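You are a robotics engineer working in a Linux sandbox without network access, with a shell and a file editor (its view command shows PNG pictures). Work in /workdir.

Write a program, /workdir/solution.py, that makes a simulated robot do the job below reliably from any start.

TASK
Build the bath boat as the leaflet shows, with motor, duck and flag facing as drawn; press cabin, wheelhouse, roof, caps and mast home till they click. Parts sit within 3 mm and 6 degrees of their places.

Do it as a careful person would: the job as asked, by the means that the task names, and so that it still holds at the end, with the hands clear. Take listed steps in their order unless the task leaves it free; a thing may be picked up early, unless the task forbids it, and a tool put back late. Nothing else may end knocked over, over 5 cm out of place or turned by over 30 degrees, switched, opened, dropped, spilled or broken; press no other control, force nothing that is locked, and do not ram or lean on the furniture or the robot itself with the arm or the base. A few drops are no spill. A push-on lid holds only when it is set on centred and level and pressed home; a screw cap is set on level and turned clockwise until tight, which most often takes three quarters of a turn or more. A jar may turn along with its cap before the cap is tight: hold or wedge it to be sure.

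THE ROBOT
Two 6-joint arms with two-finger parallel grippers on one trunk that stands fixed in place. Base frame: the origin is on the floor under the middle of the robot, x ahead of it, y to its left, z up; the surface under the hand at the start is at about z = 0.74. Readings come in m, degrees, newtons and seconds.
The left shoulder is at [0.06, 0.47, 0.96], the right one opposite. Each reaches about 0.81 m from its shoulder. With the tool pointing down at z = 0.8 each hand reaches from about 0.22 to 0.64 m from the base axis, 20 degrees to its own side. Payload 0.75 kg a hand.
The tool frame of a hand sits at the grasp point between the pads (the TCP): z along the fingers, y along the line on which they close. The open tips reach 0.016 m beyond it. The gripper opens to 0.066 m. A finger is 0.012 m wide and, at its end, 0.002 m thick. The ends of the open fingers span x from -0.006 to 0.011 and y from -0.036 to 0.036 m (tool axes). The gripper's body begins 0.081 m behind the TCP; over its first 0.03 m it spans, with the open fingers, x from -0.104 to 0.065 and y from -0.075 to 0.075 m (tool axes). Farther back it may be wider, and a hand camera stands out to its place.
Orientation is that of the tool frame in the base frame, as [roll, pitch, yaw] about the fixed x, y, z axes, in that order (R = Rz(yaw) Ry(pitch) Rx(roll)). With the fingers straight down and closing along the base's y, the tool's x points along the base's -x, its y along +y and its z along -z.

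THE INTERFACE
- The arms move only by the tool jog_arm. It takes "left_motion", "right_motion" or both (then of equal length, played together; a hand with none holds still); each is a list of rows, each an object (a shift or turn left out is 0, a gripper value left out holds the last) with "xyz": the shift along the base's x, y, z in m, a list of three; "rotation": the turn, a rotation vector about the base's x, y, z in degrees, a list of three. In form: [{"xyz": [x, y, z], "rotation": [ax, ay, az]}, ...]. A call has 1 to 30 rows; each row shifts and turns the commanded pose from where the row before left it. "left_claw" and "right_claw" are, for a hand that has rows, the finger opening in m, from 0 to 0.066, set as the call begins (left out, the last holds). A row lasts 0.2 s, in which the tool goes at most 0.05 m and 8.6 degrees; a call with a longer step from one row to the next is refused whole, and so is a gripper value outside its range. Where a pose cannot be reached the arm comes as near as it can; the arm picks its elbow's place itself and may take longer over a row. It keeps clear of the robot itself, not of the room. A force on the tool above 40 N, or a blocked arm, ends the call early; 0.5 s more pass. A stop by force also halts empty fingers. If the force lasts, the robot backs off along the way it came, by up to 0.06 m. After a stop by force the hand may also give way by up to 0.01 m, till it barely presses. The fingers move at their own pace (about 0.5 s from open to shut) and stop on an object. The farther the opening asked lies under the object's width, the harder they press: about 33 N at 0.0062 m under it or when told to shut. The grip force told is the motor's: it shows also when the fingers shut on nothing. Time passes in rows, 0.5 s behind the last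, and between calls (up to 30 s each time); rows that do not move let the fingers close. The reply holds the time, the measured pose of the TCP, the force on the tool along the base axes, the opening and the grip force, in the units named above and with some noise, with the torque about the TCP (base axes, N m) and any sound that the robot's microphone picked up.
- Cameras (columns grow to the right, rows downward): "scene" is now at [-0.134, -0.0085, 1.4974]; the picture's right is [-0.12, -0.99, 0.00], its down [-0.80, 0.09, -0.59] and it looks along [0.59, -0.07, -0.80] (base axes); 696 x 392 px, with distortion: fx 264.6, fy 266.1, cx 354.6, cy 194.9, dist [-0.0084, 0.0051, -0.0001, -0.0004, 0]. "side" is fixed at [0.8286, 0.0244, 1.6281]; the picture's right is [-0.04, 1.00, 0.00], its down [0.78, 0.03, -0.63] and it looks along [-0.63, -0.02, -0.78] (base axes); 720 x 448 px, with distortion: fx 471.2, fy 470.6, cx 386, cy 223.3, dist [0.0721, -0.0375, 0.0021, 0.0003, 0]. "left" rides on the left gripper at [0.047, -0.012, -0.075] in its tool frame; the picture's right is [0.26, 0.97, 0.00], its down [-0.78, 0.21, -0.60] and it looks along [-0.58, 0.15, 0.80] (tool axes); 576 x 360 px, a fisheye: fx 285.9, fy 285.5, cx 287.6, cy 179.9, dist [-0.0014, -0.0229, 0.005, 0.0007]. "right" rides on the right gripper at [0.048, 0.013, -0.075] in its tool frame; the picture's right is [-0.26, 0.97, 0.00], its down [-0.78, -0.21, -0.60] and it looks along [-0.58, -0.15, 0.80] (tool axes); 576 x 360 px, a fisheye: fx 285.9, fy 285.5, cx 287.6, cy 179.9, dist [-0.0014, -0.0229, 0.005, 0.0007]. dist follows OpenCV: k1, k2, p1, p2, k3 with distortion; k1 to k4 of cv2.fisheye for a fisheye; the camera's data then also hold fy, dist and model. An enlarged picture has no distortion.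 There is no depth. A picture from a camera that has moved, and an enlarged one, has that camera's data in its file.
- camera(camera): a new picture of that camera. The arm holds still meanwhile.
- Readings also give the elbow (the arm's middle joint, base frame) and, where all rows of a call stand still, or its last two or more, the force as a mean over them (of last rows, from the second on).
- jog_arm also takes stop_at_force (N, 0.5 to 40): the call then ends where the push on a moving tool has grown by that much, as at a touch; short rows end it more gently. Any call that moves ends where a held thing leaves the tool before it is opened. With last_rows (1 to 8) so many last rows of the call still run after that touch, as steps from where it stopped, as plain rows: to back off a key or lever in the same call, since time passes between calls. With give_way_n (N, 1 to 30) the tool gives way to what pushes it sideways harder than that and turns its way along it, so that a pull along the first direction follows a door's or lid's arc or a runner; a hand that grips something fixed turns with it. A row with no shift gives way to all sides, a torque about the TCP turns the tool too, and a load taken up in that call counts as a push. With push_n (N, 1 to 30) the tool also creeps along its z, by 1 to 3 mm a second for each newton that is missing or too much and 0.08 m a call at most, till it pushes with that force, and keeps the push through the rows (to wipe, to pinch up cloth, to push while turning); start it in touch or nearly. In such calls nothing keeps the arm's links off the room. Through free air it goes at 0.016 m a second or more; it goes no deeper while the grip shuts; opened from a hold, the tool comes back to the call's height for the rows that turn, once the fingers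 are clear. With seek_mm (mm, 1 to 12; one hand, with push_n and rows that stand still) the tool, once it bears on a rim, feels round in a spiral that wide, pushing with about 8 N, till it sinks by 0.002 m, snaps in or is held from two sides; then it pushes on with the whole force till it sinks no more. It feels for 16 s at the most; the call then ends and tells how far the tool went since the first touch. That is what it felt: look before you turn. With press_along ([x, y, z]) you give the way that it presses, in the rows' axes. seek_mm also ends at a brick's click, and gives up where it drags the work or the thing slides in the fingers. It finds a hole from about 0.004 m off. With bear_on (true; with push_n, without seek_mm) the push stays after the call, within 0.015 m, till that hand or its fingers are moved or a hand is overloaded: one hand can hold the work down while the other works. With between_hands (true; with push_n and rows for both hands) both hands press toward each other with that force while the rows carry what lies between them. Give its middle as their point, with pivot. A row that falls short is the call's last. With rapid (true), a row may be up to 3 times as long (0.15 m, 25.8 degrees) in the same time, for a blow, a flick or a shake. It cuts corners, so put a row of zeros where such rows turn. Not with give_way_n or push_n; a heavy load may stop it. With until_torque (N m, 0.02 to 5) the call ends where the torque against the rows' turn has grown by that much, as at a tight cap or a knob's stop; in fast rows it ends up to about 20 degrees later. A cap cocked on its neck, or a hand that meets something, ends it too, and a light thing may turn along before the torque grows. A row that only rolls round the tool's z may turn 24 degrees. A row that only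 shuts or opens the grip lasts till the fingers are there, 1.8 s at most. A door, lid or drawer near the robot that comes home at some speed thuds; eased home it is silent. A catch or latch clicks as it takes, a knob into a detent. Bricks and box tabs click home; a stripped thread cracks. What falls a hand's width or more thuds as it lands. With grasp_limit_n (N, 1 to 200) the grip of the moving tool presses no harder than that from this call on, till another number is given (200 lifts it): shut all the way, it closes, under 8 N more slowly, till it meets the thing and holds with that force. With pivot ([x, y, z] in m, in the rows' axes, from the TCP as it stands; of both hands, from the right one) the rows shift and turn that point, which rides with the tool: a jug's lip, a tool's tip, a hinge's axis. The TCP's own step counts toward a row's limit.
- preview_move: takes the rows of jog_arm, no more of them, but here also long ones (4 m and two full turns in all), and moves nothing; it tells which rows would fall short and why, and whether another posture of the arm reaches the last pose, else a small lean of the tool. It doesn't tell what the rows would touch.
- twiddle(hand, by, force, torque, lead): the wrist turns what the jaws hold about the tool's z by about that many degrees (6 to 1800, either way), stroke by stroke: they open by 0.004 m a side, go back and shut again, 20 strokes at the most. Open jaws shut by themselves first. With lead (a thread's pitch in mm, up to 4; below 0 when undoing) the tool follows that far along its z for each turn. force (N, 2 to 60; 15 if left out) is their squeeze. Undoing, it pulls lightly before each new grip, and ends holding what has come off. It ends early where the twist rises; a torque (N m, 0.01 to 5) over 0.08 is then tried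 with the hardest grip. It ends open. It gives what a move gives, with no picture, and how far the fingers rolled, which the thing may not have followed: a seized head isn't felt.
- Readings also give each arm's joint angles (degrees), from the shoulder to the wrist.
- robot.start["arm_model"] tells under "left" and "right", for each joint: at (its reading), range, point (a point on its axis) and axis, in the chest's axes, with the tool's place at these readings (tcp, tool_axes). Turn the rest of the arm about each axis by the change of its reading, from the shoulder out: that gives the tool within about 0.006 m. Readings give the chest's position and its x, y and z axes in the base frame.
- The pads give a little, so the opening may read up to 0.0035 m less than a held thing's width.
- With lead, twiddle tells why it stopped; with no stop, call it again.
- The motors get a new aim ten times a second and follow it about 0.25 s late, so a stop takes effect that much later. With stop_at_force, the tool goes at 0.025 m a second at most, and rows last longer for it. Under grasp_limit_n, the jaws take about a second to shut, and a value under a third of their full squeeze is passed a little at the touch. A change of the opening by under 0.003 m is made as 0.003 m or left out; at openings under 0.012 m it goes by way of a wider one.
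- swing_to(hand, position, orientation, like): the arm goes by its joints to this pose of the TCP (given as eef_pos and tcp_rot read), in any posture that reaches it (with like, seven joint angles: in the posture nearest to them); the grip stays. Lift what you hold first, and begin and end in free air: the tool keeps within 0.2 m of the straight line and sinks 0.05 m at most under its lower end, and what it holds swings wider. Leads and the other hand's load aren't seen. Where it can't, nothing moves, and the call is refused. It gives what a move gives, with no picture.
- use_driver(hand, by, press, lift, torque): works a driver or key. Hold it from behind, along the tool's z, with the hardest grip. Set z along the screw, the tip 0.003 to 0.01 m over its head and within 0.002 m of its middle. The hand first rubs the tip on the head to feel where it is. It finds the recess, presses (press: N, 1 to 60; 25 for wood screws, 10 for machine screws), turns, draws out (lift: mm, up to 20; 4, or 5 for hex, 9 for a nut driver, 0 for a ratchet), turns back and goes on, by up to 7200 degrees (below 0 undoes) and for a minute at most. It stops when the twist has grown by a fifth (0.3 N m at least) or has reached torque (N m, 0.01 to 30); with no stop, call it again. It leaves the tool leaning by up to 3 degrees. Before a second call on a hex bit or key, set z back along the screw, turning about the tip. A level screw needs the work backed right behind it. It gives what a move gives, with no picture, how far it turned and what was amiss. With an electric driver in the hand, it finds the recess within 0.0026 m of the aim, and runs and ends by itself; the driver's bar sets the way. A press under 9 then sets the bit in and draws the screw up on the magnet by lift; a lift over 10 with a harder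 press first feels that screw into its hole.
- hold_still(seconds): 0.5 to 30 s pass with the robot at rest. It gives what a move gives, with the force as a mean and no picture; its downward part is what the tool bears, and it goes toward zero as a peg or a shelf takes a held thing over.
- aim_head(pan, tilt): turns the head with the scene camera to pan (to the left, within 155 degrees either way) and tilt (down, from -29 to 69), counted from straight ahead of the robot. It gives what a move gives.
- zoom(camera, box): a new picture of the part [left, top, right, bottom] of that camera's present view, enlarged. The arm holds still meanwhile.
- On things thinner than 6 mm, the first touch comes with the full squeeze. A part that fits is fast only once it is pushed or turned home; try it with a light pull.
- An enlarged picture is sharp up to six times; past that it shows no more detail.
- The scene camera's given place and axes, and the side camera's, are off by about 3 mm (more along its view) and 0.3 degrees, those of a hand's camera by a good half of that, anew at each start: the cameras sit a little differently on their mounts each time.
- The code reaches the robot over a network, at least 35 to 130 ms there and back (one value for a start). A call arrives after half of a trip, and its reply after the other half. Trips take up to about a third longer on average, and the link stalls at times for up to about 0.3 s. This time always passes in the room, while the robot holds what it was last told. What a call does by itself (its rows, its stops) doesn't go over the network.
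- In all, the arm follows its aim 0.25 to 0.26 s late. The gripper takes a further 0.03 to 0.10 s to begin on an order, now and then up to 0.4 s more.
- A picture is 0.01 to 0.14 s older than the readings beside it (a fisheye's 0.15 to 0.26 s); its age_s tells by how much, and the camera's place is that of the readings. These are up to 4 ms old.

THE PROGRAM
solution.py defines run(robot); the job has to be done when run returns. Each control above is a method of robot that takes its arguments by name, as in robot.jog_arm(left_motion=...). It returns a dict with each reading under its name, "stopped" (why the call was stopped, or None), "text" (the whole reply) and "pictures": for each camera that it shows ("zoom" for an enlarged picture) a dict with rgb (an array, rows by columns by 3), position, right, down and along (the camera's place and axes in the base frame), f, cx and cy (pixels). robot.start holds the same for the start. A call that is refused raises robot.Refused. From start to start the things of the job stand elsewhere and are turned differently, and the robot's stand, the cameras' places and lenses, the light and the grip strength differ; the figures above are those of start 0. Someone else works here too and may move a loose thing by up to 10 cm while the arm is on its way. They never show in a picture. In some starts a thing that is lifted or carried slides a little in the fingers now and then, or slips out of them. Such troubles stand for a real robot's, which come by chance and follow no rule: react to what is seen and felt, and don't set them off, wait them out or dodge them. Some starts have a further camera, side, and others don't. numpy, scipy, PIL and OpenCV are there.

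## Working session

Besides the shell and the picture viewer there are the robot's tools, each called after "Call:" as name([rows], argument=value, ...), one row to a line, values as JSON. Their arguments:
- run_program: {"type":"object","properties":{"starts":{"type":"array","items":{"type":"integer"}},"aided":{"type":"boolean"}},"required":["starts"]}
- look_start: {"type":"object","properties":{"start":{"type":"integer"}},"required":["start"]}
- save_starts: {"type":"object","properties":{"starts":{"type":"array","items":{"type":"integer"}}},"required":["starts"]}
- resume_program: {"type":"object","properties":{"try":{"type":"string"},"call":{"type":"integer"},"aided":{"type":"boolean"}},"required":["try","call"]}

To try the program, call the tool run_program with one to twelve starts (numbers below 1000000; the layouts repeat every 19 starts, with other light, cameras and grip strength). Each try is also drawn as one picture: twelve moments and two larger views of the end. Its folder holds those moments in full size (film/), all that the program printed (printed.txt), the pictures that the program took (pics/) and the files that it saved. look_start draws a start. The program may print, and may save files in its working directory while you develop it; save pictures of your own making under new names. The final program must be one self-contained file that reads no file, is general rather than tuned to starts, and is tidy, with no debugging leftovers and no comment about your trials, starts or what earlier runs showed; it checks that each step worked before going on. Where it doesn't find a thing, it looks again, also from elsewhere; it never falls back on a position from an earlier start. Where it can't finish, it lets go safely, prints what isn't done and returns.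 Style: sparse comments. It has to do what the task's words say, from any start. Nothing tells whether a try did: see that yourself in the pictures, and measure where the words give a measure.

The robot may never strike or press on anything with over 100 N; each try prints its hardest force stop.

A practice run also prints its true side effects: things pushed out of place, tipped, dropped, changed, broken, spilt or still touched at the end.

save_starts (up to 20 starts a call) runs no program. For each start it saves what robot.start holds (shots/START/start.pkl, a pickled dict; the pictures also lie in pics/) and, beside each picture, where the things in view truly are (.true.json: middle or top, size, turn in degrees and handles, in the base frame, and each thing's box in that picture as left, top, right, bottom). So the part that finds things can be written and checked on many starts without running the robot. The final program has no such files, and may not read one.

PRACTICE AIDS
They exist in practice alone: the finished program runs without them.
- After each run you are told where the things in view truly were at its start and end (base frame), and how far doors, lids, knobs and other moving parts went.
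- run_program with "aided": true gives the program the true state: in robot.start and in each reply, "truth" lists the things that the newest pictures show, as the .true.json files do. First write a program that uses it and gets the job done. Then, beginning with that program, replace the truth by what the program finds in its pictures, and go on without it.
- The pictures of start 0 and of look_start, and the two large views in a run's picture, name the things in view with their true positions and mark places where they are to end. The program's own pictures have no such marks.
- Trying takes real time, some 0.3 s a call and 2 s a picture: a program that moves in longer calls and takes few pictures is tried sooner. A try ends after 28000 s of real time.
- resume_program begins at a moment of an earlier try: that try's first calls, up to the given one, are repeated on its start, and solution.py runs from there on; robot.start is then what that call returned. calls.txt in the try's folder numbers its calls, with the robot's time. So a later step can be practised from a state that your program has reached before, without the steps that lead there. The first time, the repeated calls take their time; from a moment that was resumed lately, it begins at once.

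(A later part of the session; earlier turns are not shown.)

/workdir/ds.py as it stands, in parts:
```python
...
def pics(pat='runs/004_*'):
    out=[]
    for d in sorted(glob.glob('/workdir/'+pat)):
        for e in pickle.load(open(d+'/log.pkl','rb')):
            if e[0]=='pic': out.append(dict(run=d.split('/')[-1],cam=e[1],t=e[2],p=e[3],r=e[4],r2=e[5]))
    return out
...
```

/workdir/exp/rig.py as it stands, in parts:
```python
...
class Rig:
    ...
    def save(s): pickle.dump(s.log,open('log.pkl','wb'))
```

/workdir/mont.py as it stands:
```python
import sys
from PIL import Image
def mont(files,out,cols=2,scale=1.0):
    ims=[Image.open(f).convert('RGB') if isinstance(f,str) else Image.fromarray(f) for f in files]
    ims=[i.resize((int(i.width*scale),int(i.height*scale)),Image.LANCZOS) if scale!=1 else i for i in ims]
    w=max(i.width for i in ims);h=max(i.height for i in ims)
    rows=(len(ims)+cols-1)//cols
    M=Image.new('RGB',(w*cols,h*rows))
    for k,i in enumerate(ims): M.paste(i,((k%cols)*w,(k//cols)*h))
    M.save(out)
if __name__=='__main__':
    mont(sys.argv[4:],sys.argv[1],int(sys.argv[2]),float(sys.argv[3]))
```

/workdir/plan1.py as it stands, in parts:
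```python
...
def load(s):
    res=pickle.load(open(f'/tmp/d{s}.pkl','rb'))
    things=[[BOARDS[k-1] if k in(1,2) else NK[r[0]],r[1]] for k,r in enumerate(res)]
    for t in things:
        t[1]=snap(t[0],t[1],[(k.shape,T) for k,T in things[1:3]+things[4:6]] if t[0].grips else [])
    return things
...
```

View /workdir/start0/pics/000_scene.png

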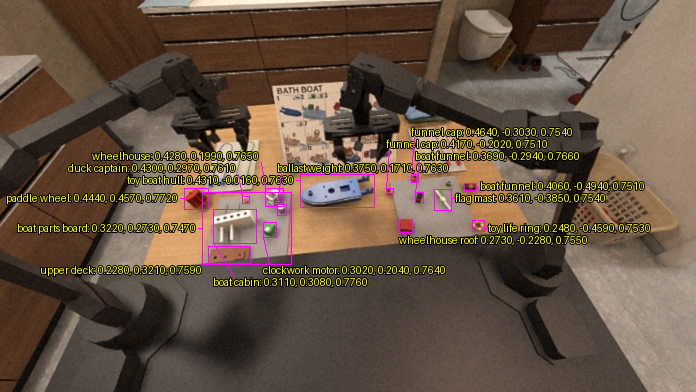

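```bash
cd /workdir; ls pics | head -80; python -c "
from dev import *
from ds import pics
P=[p for p in pics('runs/007_start3') if p['t']=='leaflet']
Image.fromarray(P[0]['p']['rgb']).save('/tmp/leaf.png');print(P[0]['p']['rgb'].shape)
L=pickle.load(open('runs/006_start1/log.pkl','rb'))
j=[e for e in L if e[0]=='jog'][10]
print(j[5])
st=pickle.load(open('shots/0/start.pkl','rb'));print(st.keys());print(st['arm_model']['left'])
"
```

```text
(390, 696, 3)
{'stopped': None, 'text': "time_s: 17.3\nleft_eef_pos: [0.299, 0.021, 0.9039]\nleft_tcp_rot: [-179.1, 0.2, 122.9]\nleft_contact_force: [2.5, -4.0, 4.4]\nleft_wrist_torque: [0.23, 0.2, 0.0]\nleft_width: 0.0659\nleft_finger_force: 0.1\nleft_joint angles: [61.6, 33.8, 0.0, 70.1, 1.0, 75.9, 4.3]\nleft_elbow: [0.1629, 0.279, 1.176]\nright_eef_pos: [0.2514, -0.5015, 1.0857]\nright_tcp_rot: [179.0, -0.4, 179.9]\nright_contact_force: [4.0, 0.0, 1.4]\nright_wrist_torque: [-0.05, -0.19, 0.0]\nright_width: 0.0659\nright_finger_force: 0.1\nright_joint angles: [-10.4, -30.7, 0.0, 113.6, 1.0, 97.7, -10.2]\nright_elbow: [-0.04, -0.4521, 1.248]\nleft joints allow a turn about the tool's z of: [180.0, -170.0]\nchest position: [0.0, -0.0, 0.9599]\nchest axes: [[1.0, 0.0, 0.0], [0.0, 1.0, 0.0], [0.0, 0.0, 1.0]]\nhead pan, tilt: [-7.7, 58.5]", 'time_s': 17.3, 'left_eef_pos': [0.299, 0.021, 0.9039], 'left_tcp_rot': [-179.1, 0.2, 122.9], 'left_contact_force': [2.5, -4.0, 4.4], 'left_wrist_torque': [0.23, 0.2, 0.0], 'left_width': 0.0659, 'left_finger_force': 0.1, 'left_joint angles': [61.6, 33.8, 0.0, 70.1, 1.0, 75.9, 4.3], 'left_elbow': [0.1629, 0.279, 1.176], 'right_eef_pos': [0.2514, -0.5015, 1.0857], 'right_tcp_rot': [179.0, -0.4, 179.9], 'right_contact_force': [4.0, 0.0, 1.4], 'right_wrist_torque': [-0.05, -0.19, 0.0], 'right_width': 0.0659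, 'right_finger_force': 0.1, 'right_joint angles': [-10.4, -30.7, 0.0, 113.6, 1.0, 97.7, -10.2], 'right_elbow': [-0.04, -0.4521, 1.248], "left joints allow a turn about the tool's z of": [180.0, -170.0], 'chest position': [0.0, -0.0, 0.9599], 'chest axes': [[1.0, 0.0, 0.0], [0.0, 1.0, 0.0], [0.0, 0.0, 1.0]], 'head pan, tilt': [-7.7, 58.5], 'truth': [{'name': 'toy boat hull', 'centre': [0.501, -0.048, 0.763], 'size': [0.251, 0.084, 0.046], 'yaw': 120.0, 'tilt': 0, 'foot_top_z': [0.74, 0.786]}, {'name': 'ballast weight', 'centre': [0.445, 0.139, 0.751], 'size': [0.022, 0.022, 0.03], 'yaw': 173.0, 'tilt': 90, 'foot_top_z': [0.736, 0.766]}, {'name': 'clockwork motor', 'centre': [0.562, 0.182, 0.752], 'size': [0.032, 0.024, 0.032], 'yaw': 64.0, 'tilt': 90, 'foot_top_z': [0.74, 0.764]}, {'name': 'paddle wheel', 'centre': [0.53, 0.287, 0.775], 'size': [0.054, 0.07, 0.054], 'yaw': 56.0, 'tilt': 0, 'foot_top_z': [0.748, 0.802]}, {'name': 'upper deck', 'centre': [0.329, 0.348, 0.759], 'size': [0.116, 0.058, 0.022], 'yaw': -97.0, 'tilt': 0, 'foot_top_z': [0.748, 0.77]}, {'name': 'duck captain', 'centre': [0.451, 0.22, 0.761], 'size': [0.02, 0.017, 0.027], 'yaw': 68.0, 'tilt': 0, 'foot_top_z': [0.748, 0.775]}, {'name': 'boat funnel', 'centre': [0.423, -0.225, 0.766], 'size': [0.021, 0.021, 0.036], 'yaw': -108.0, 'tilt': 0, 'foot_top_z': [0.748, 0.784]}, {'name': 'boat funnel', 'centre': [0.531, -0.359, 0.766], 'size': [0.021, 0.021, 0.036], 'yaw': 65.0, 'tilt': 0, 'foot_top_z': [0.748, 0.784]}, {'name': 'toy life ring', 'centre': [0.357, -0.217, 0.75], 'size': [0.036, 0.036, 0.01], 'yaw': -98.0, 'tilt': 18, 'foot_top_z': [0.739, 0.762]}, {'name': 'boat cabin', 'centre': [0.418, 0.338, 0.787], 'size': [0.11, 0.056, 0.079], 'yaw': -97.0, 'tilt': 0, 'foot_top_z': [0.748, 0.827]}, {'name':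 'wheelhouse', 'centre': [0.334, 0.179, 0.765], 'size': [0.034, 0.034, 0.042], 'yaw': -86.0, 'tilt': 90, 'foot_top_z': [0.748, 0.782]}, {'name': 'wheelhouse roof', 'centre': [0.448, -0.451, 0.755], 'size': [0.04, 0.04, 0.015], 'yaw': -137.0, 'tilt': 0, 'foot_top_z': [0.748, 0.763]}, {'name': 'funnel cap', 'centre': [0.508, -0.304, 0.754], 'size': [0.024, 0.024, 0.013], 'yaw': 3.0, 'tilt': 0, 'foot_top_z': [0.748, 0.761]}, {'name': 'funnel cap', 'centre': [0.565, -0.416, 0.752], 'size': [0.024, 0.024, 0.013], 'yaw': 109.0, 'tilt': 30, 'foot_top_z': [0.739, 0.765]}, {'name': 'flag mast', 'centre': [0.46, -0.339, 0.754], 'size': [0.037, 0.017, 0.092], 'yaw': 117.0, 'tilt': 90, 'foot_top_z': [0.742, 0.766]}, {'name': 'boat parts board', 'centre': [0.418, 0.293, 0.747], 'size': [0.25, 0.27, 0.014], 'yaw': -97.0, 'tilt': 0, 'foot_top_z': [0.74, 0.754]}]}
dict_keys(['stopped', 'text', 'time_s', 'left_eef_pos', 'left_tcp_rot', 'left_contact_force', 'left_wrist_torque', 'left_width', 'left_finger_force', 'left_joint angles', 'left_elbow', 'right_eef_pos', 'right_tcp_rot', 'right_contact_force', 'right_wrist_torque', 'right_width', 'right_finger_force', 'right_joint angles', 'right_elbow', 'chest position', 'chest axes', 'head pan, tilt', 'pictures', 'arm_model'])
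{'at': [39.6, 3.6, 0.0, 85.58, 0.09, 91.53, 39.48], 'range': [[-175.0, 175.0], [-104.0, 70.0], [0.0, 0.0], [2.0, 178.0], [-175.0, 175.0], [-105.0, 126.0], [-175.0, 175.0]], 'point': [[0.06, 0.47, -0.048], [0.06, 0.47, 0.0], [0.06, 0.47, 0.0], [0.1203, 0.4201, 0.2957], [0.2744, 0.2926, 0.2985], [0.3515, 0.2289, 0.2999], [0.3503, 0.2296, 0.1952]], 'axis': [[0.0, 0.0, -1.0], [0.6374, 0.7705, 0.0], [0.0, 0.0, 0.0], [0.6374, 0.7705, 0.0], [-0.7704, 0.6374, -0.0143], [0.6374, 0.7705, -0.0016], [0.0106, -0.0067, 0.9999]], 'slides': [False, False, False, False, False, False, False], 'tcp': [0.3494, 0.2302, 0.1002], 'tool_axes': [[-1.0, 0.0013, 0.0098], [0.0013, 1.0, 0.0067], [-0.0098, 0.0067, -0.9999]]}
```

View /tmp/leaf.png

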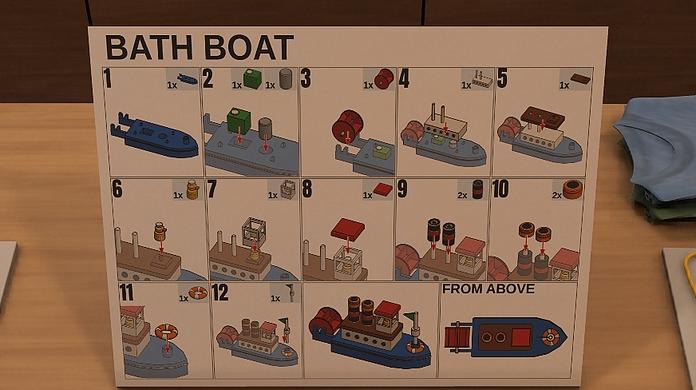

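```bash
cd /workdir; cat calib1.py | head -80; cat fingfit.py | head -50; cat armfit.py | head -60
```

```text
from parfit import *
from ds import pics
P=pics()
SH={n:m(PAR[n]).done() for n,m in MODELS.items()}
def search(v,name,c,tilt,reach):
    s=SH[name];found=[]
    for a,b in DOWNS[name]:
        if name!='paddle wheel' and abs(a-tilt)>20: continue
        R0=align(tipped(a,b),-EZ)
        n=1 if a==0 and name in('ballast weight','boat funnel','funnel cap') else 24 if s.radius<0.04 else 48
        for k in range(n):
            R=rz(k*2*math.pi/n)@R0
            T=pose(c-R@s.middle,R)
            o=Drawing(v,[(s,T)],limit=100).outline(100)
            if len(o.P)<20: continue
            _,uv,z,nn=o.locate(v)
            S,st=best_shift(v,uv,nn,reach,3)
            j,i=np.unravel_index(S.argmax(),S.shape)
            u0=v.project(c)[0]
            Q=align(v.ray(u0),v.ray(u0+[st[i],st[j]]))
            found.append((S.max(),pose(v.T[:3,3],Q)@pose(-v.T[:3,3])@T))
    found.sort(key=lambda x:-x[0])
    fits=[Fit(v,[(s,T)],[.008]*3+[.1]*3,reach=(12,8,5,3,3),colour=False,count=300) for _,T in found[:5]]
    return max(fits,key=lambda f:f.score)
if __name__=='__main__':
    out={}
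    for k,p in enumerate(P):
        t=p['t']
        if 'hull' in t['name'] or p['cam'] not in('left','right') or k%2!=int(sys.argv[1]): continue
        v=View(p['p'])
        z=v.project(np.array(t['centre']))[1]
        f=search(v,t['name'],np.array(t['centre']),t['tilt'],int(0.022*v.f/z/3)*3)
        out[k]=(f.T,f.score)
    pickle.dump(out,open(f'/tmp/p{sys.argv[1]}.pkl','wb'))
from parfit import *
from ds import *
par=PAR.setdefault('finger',Par())
par.update(json.load(open('par.json')).get('finger',{}))
cams=[]
for run in('runs/005_start4','runs/005_start1'):
  P=pics(run)
  for h in('left','right'):
    F=[p for p in P if isinstance(p['t'],tuple) and p['t'][0]=='fingers' and p['cam']==h]
    M=inv(readpose(F[0]['r'],h))@camera_pose(F[0]['p'])
    cams.append([[(View(p['p'],M),p['r'][h+'_width']) for p in F],np.eye(4)])
fixed=('z0','t0','z1','z2','z3','z4','z5')
def bodies(S,w,M): return [(s,M@pose([0,sg*(w/2+par['g']*MM),0])) for s,sg in zip(S,(1,-1))]
par.setdefault('g',0.)
for it,reach in enumerate((20,20,16,12,10,8,6,6,4,4,3,3)):
    S=[m_finger(par,sg).done() for sg in(1,-1)]
    keys=[k for k in par if k not in fixed]
    dV=[]
    for s,sg in zip(S,(1,-1)):
        dV.append([])
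        for k in keys:
            q=Par(par);q[k]+=1e-6
            d=(np.array(m_finger(q,sg).corners,float).reshape(-1,3)[s.firsts]*MM-s.points)/1e-6
            d[np.abs(d).max(1)>0.02]=0
            if k=='g': d[:,1]=sg*MM
            dV[-1].append(d)
    dV=np.array(dV);n=len(keys);N=n+6*len(cams)
    H=np.diag(np.r_[np.ones(n)*(1e4 if it<2 else 1),np.tile([1/.002**2]*3+[1/.003**2]*3,len(cams))]);b=np.zeros(N);sc=[];ims=[]
    for ci,cam in enumerate(cams):
        sl=np.r_[:n,n+6*ci:n+6*ci+6]
        C=cam[0][0][0].T[:3,3]
        b[sl[n:]]-=np.diag(H)[sl[n:]]*np.r_[apply(cam[1],C)-C,rotvec(cam[1][:3,:3])]
        for v,w in cam[0]:
            f=Fit(v,bodies(S,w,cam[1]),[1e-6]*6,pivot=C,reach=(reach,),count=500)
            o=f.outline;e=np.array([S[bb].edges[ee] for bb,ee in zip(o.body,o.edge)])
            dP=dV[o.body,:,e[:,0]]*(1-o.t)[:,None,None]+dV[o.body,:,e[:,1]]*o.t[:,None,None]
            _,uv,z,ac=o.locate(v);off,wt=edge_candidates(v,uv,ac,reach,o.colours)
            near=wt*np.exp(-.5*(off/(reach*.5))**2);tot=near.sum(1)+1e-9;res=(near*off).sum(1)/tot;W=tot/(tot+.1)*.1/(1+(reach*.1)**2)
            A=np.c_[np.einsum('nkc,nc->nk',dP,f.J[:,:3]),f.J]
            H[np.ix_(sl,sl)]+=A.T@(A*W[:,None]);b[sl]+=A.T@(W*res);sc.append(f.score)
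            if ci in(0,3): ims.append(overlay(View(dict(rgb=((v.rgb/255.)**.5*255).astype(np.uint8),f=v.f,cx=v.centre[0]+.5,cy=v.centre[1]+.5),v.T),[o],470,box=(0,0,576,576)))
    x=np.linalg.solve(H,b)
    for k,d in zip(keys,x): par[k]+=float(np.clip(d,-1.5,1.5))
    for ci,cam in enumerate(cams):
        d=x[n+6*ci:n+6*ci+6];C=cam[0][0][0].T[:3,3];cam[1]=pose(C+d[:3],rot(d[3:]))@pose(-C)@cam[1]
print(np.array(sc),{k:round(v,1) for k,v in par.items()})
for cam in cams: C=cam[0][0][0].T[:3,3];print((apply(cam[1],C)-C)*1000,rotvec(cam[1][:3,:3])/DEG)
mont(ims,'/tmp/a.png',4);savepar()
from dev import *
from ds import pics
from scipy.optimize import least_squares
P=pics()
H=pickle.load(open('hull0.pkl','rb'))
for run in sorted(set(p['run'] for p in P)):
    st=pickle.load(open(f"shots/{run.split('start')[1]}/start.pkl",'rb'))
    for k,T,sc,T0 in H:
        p=P[k]
        if p['run']!=run: continue
        C=camera_pose(p['p']);Ct=T0@inv(T)@C
        if p['cam'] in('left','right'):
            h=p['cam'];r=p['r']
            R=pose(r[h+'_eef_pos'],Rotation.from_euler('xyz',r[h+'_tcp_rot'],degrees=True).as_matrix())
            Rt=Ct@inv(C)@R
            K=Kinematics(st['arm_model'][h],st['chest position'])
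            q=K.inverse(R);qt=K.inverse(Rt,q)
            if qt is None: continue
            print(run[9:],h[0],k,round(sc,2),'q',np.round(q/DEG),'dq',(qt-q)/DEG,'dp',gap(R,Rt)[:3]*1000,round(norm(gap(R,Rt)[3:])/DEG,1))
        else: print(run[9:],p['cam'],round(sc,2),gap(T0,T)[:3]*1000,gap(T0,T)[3:]/DEG)
```

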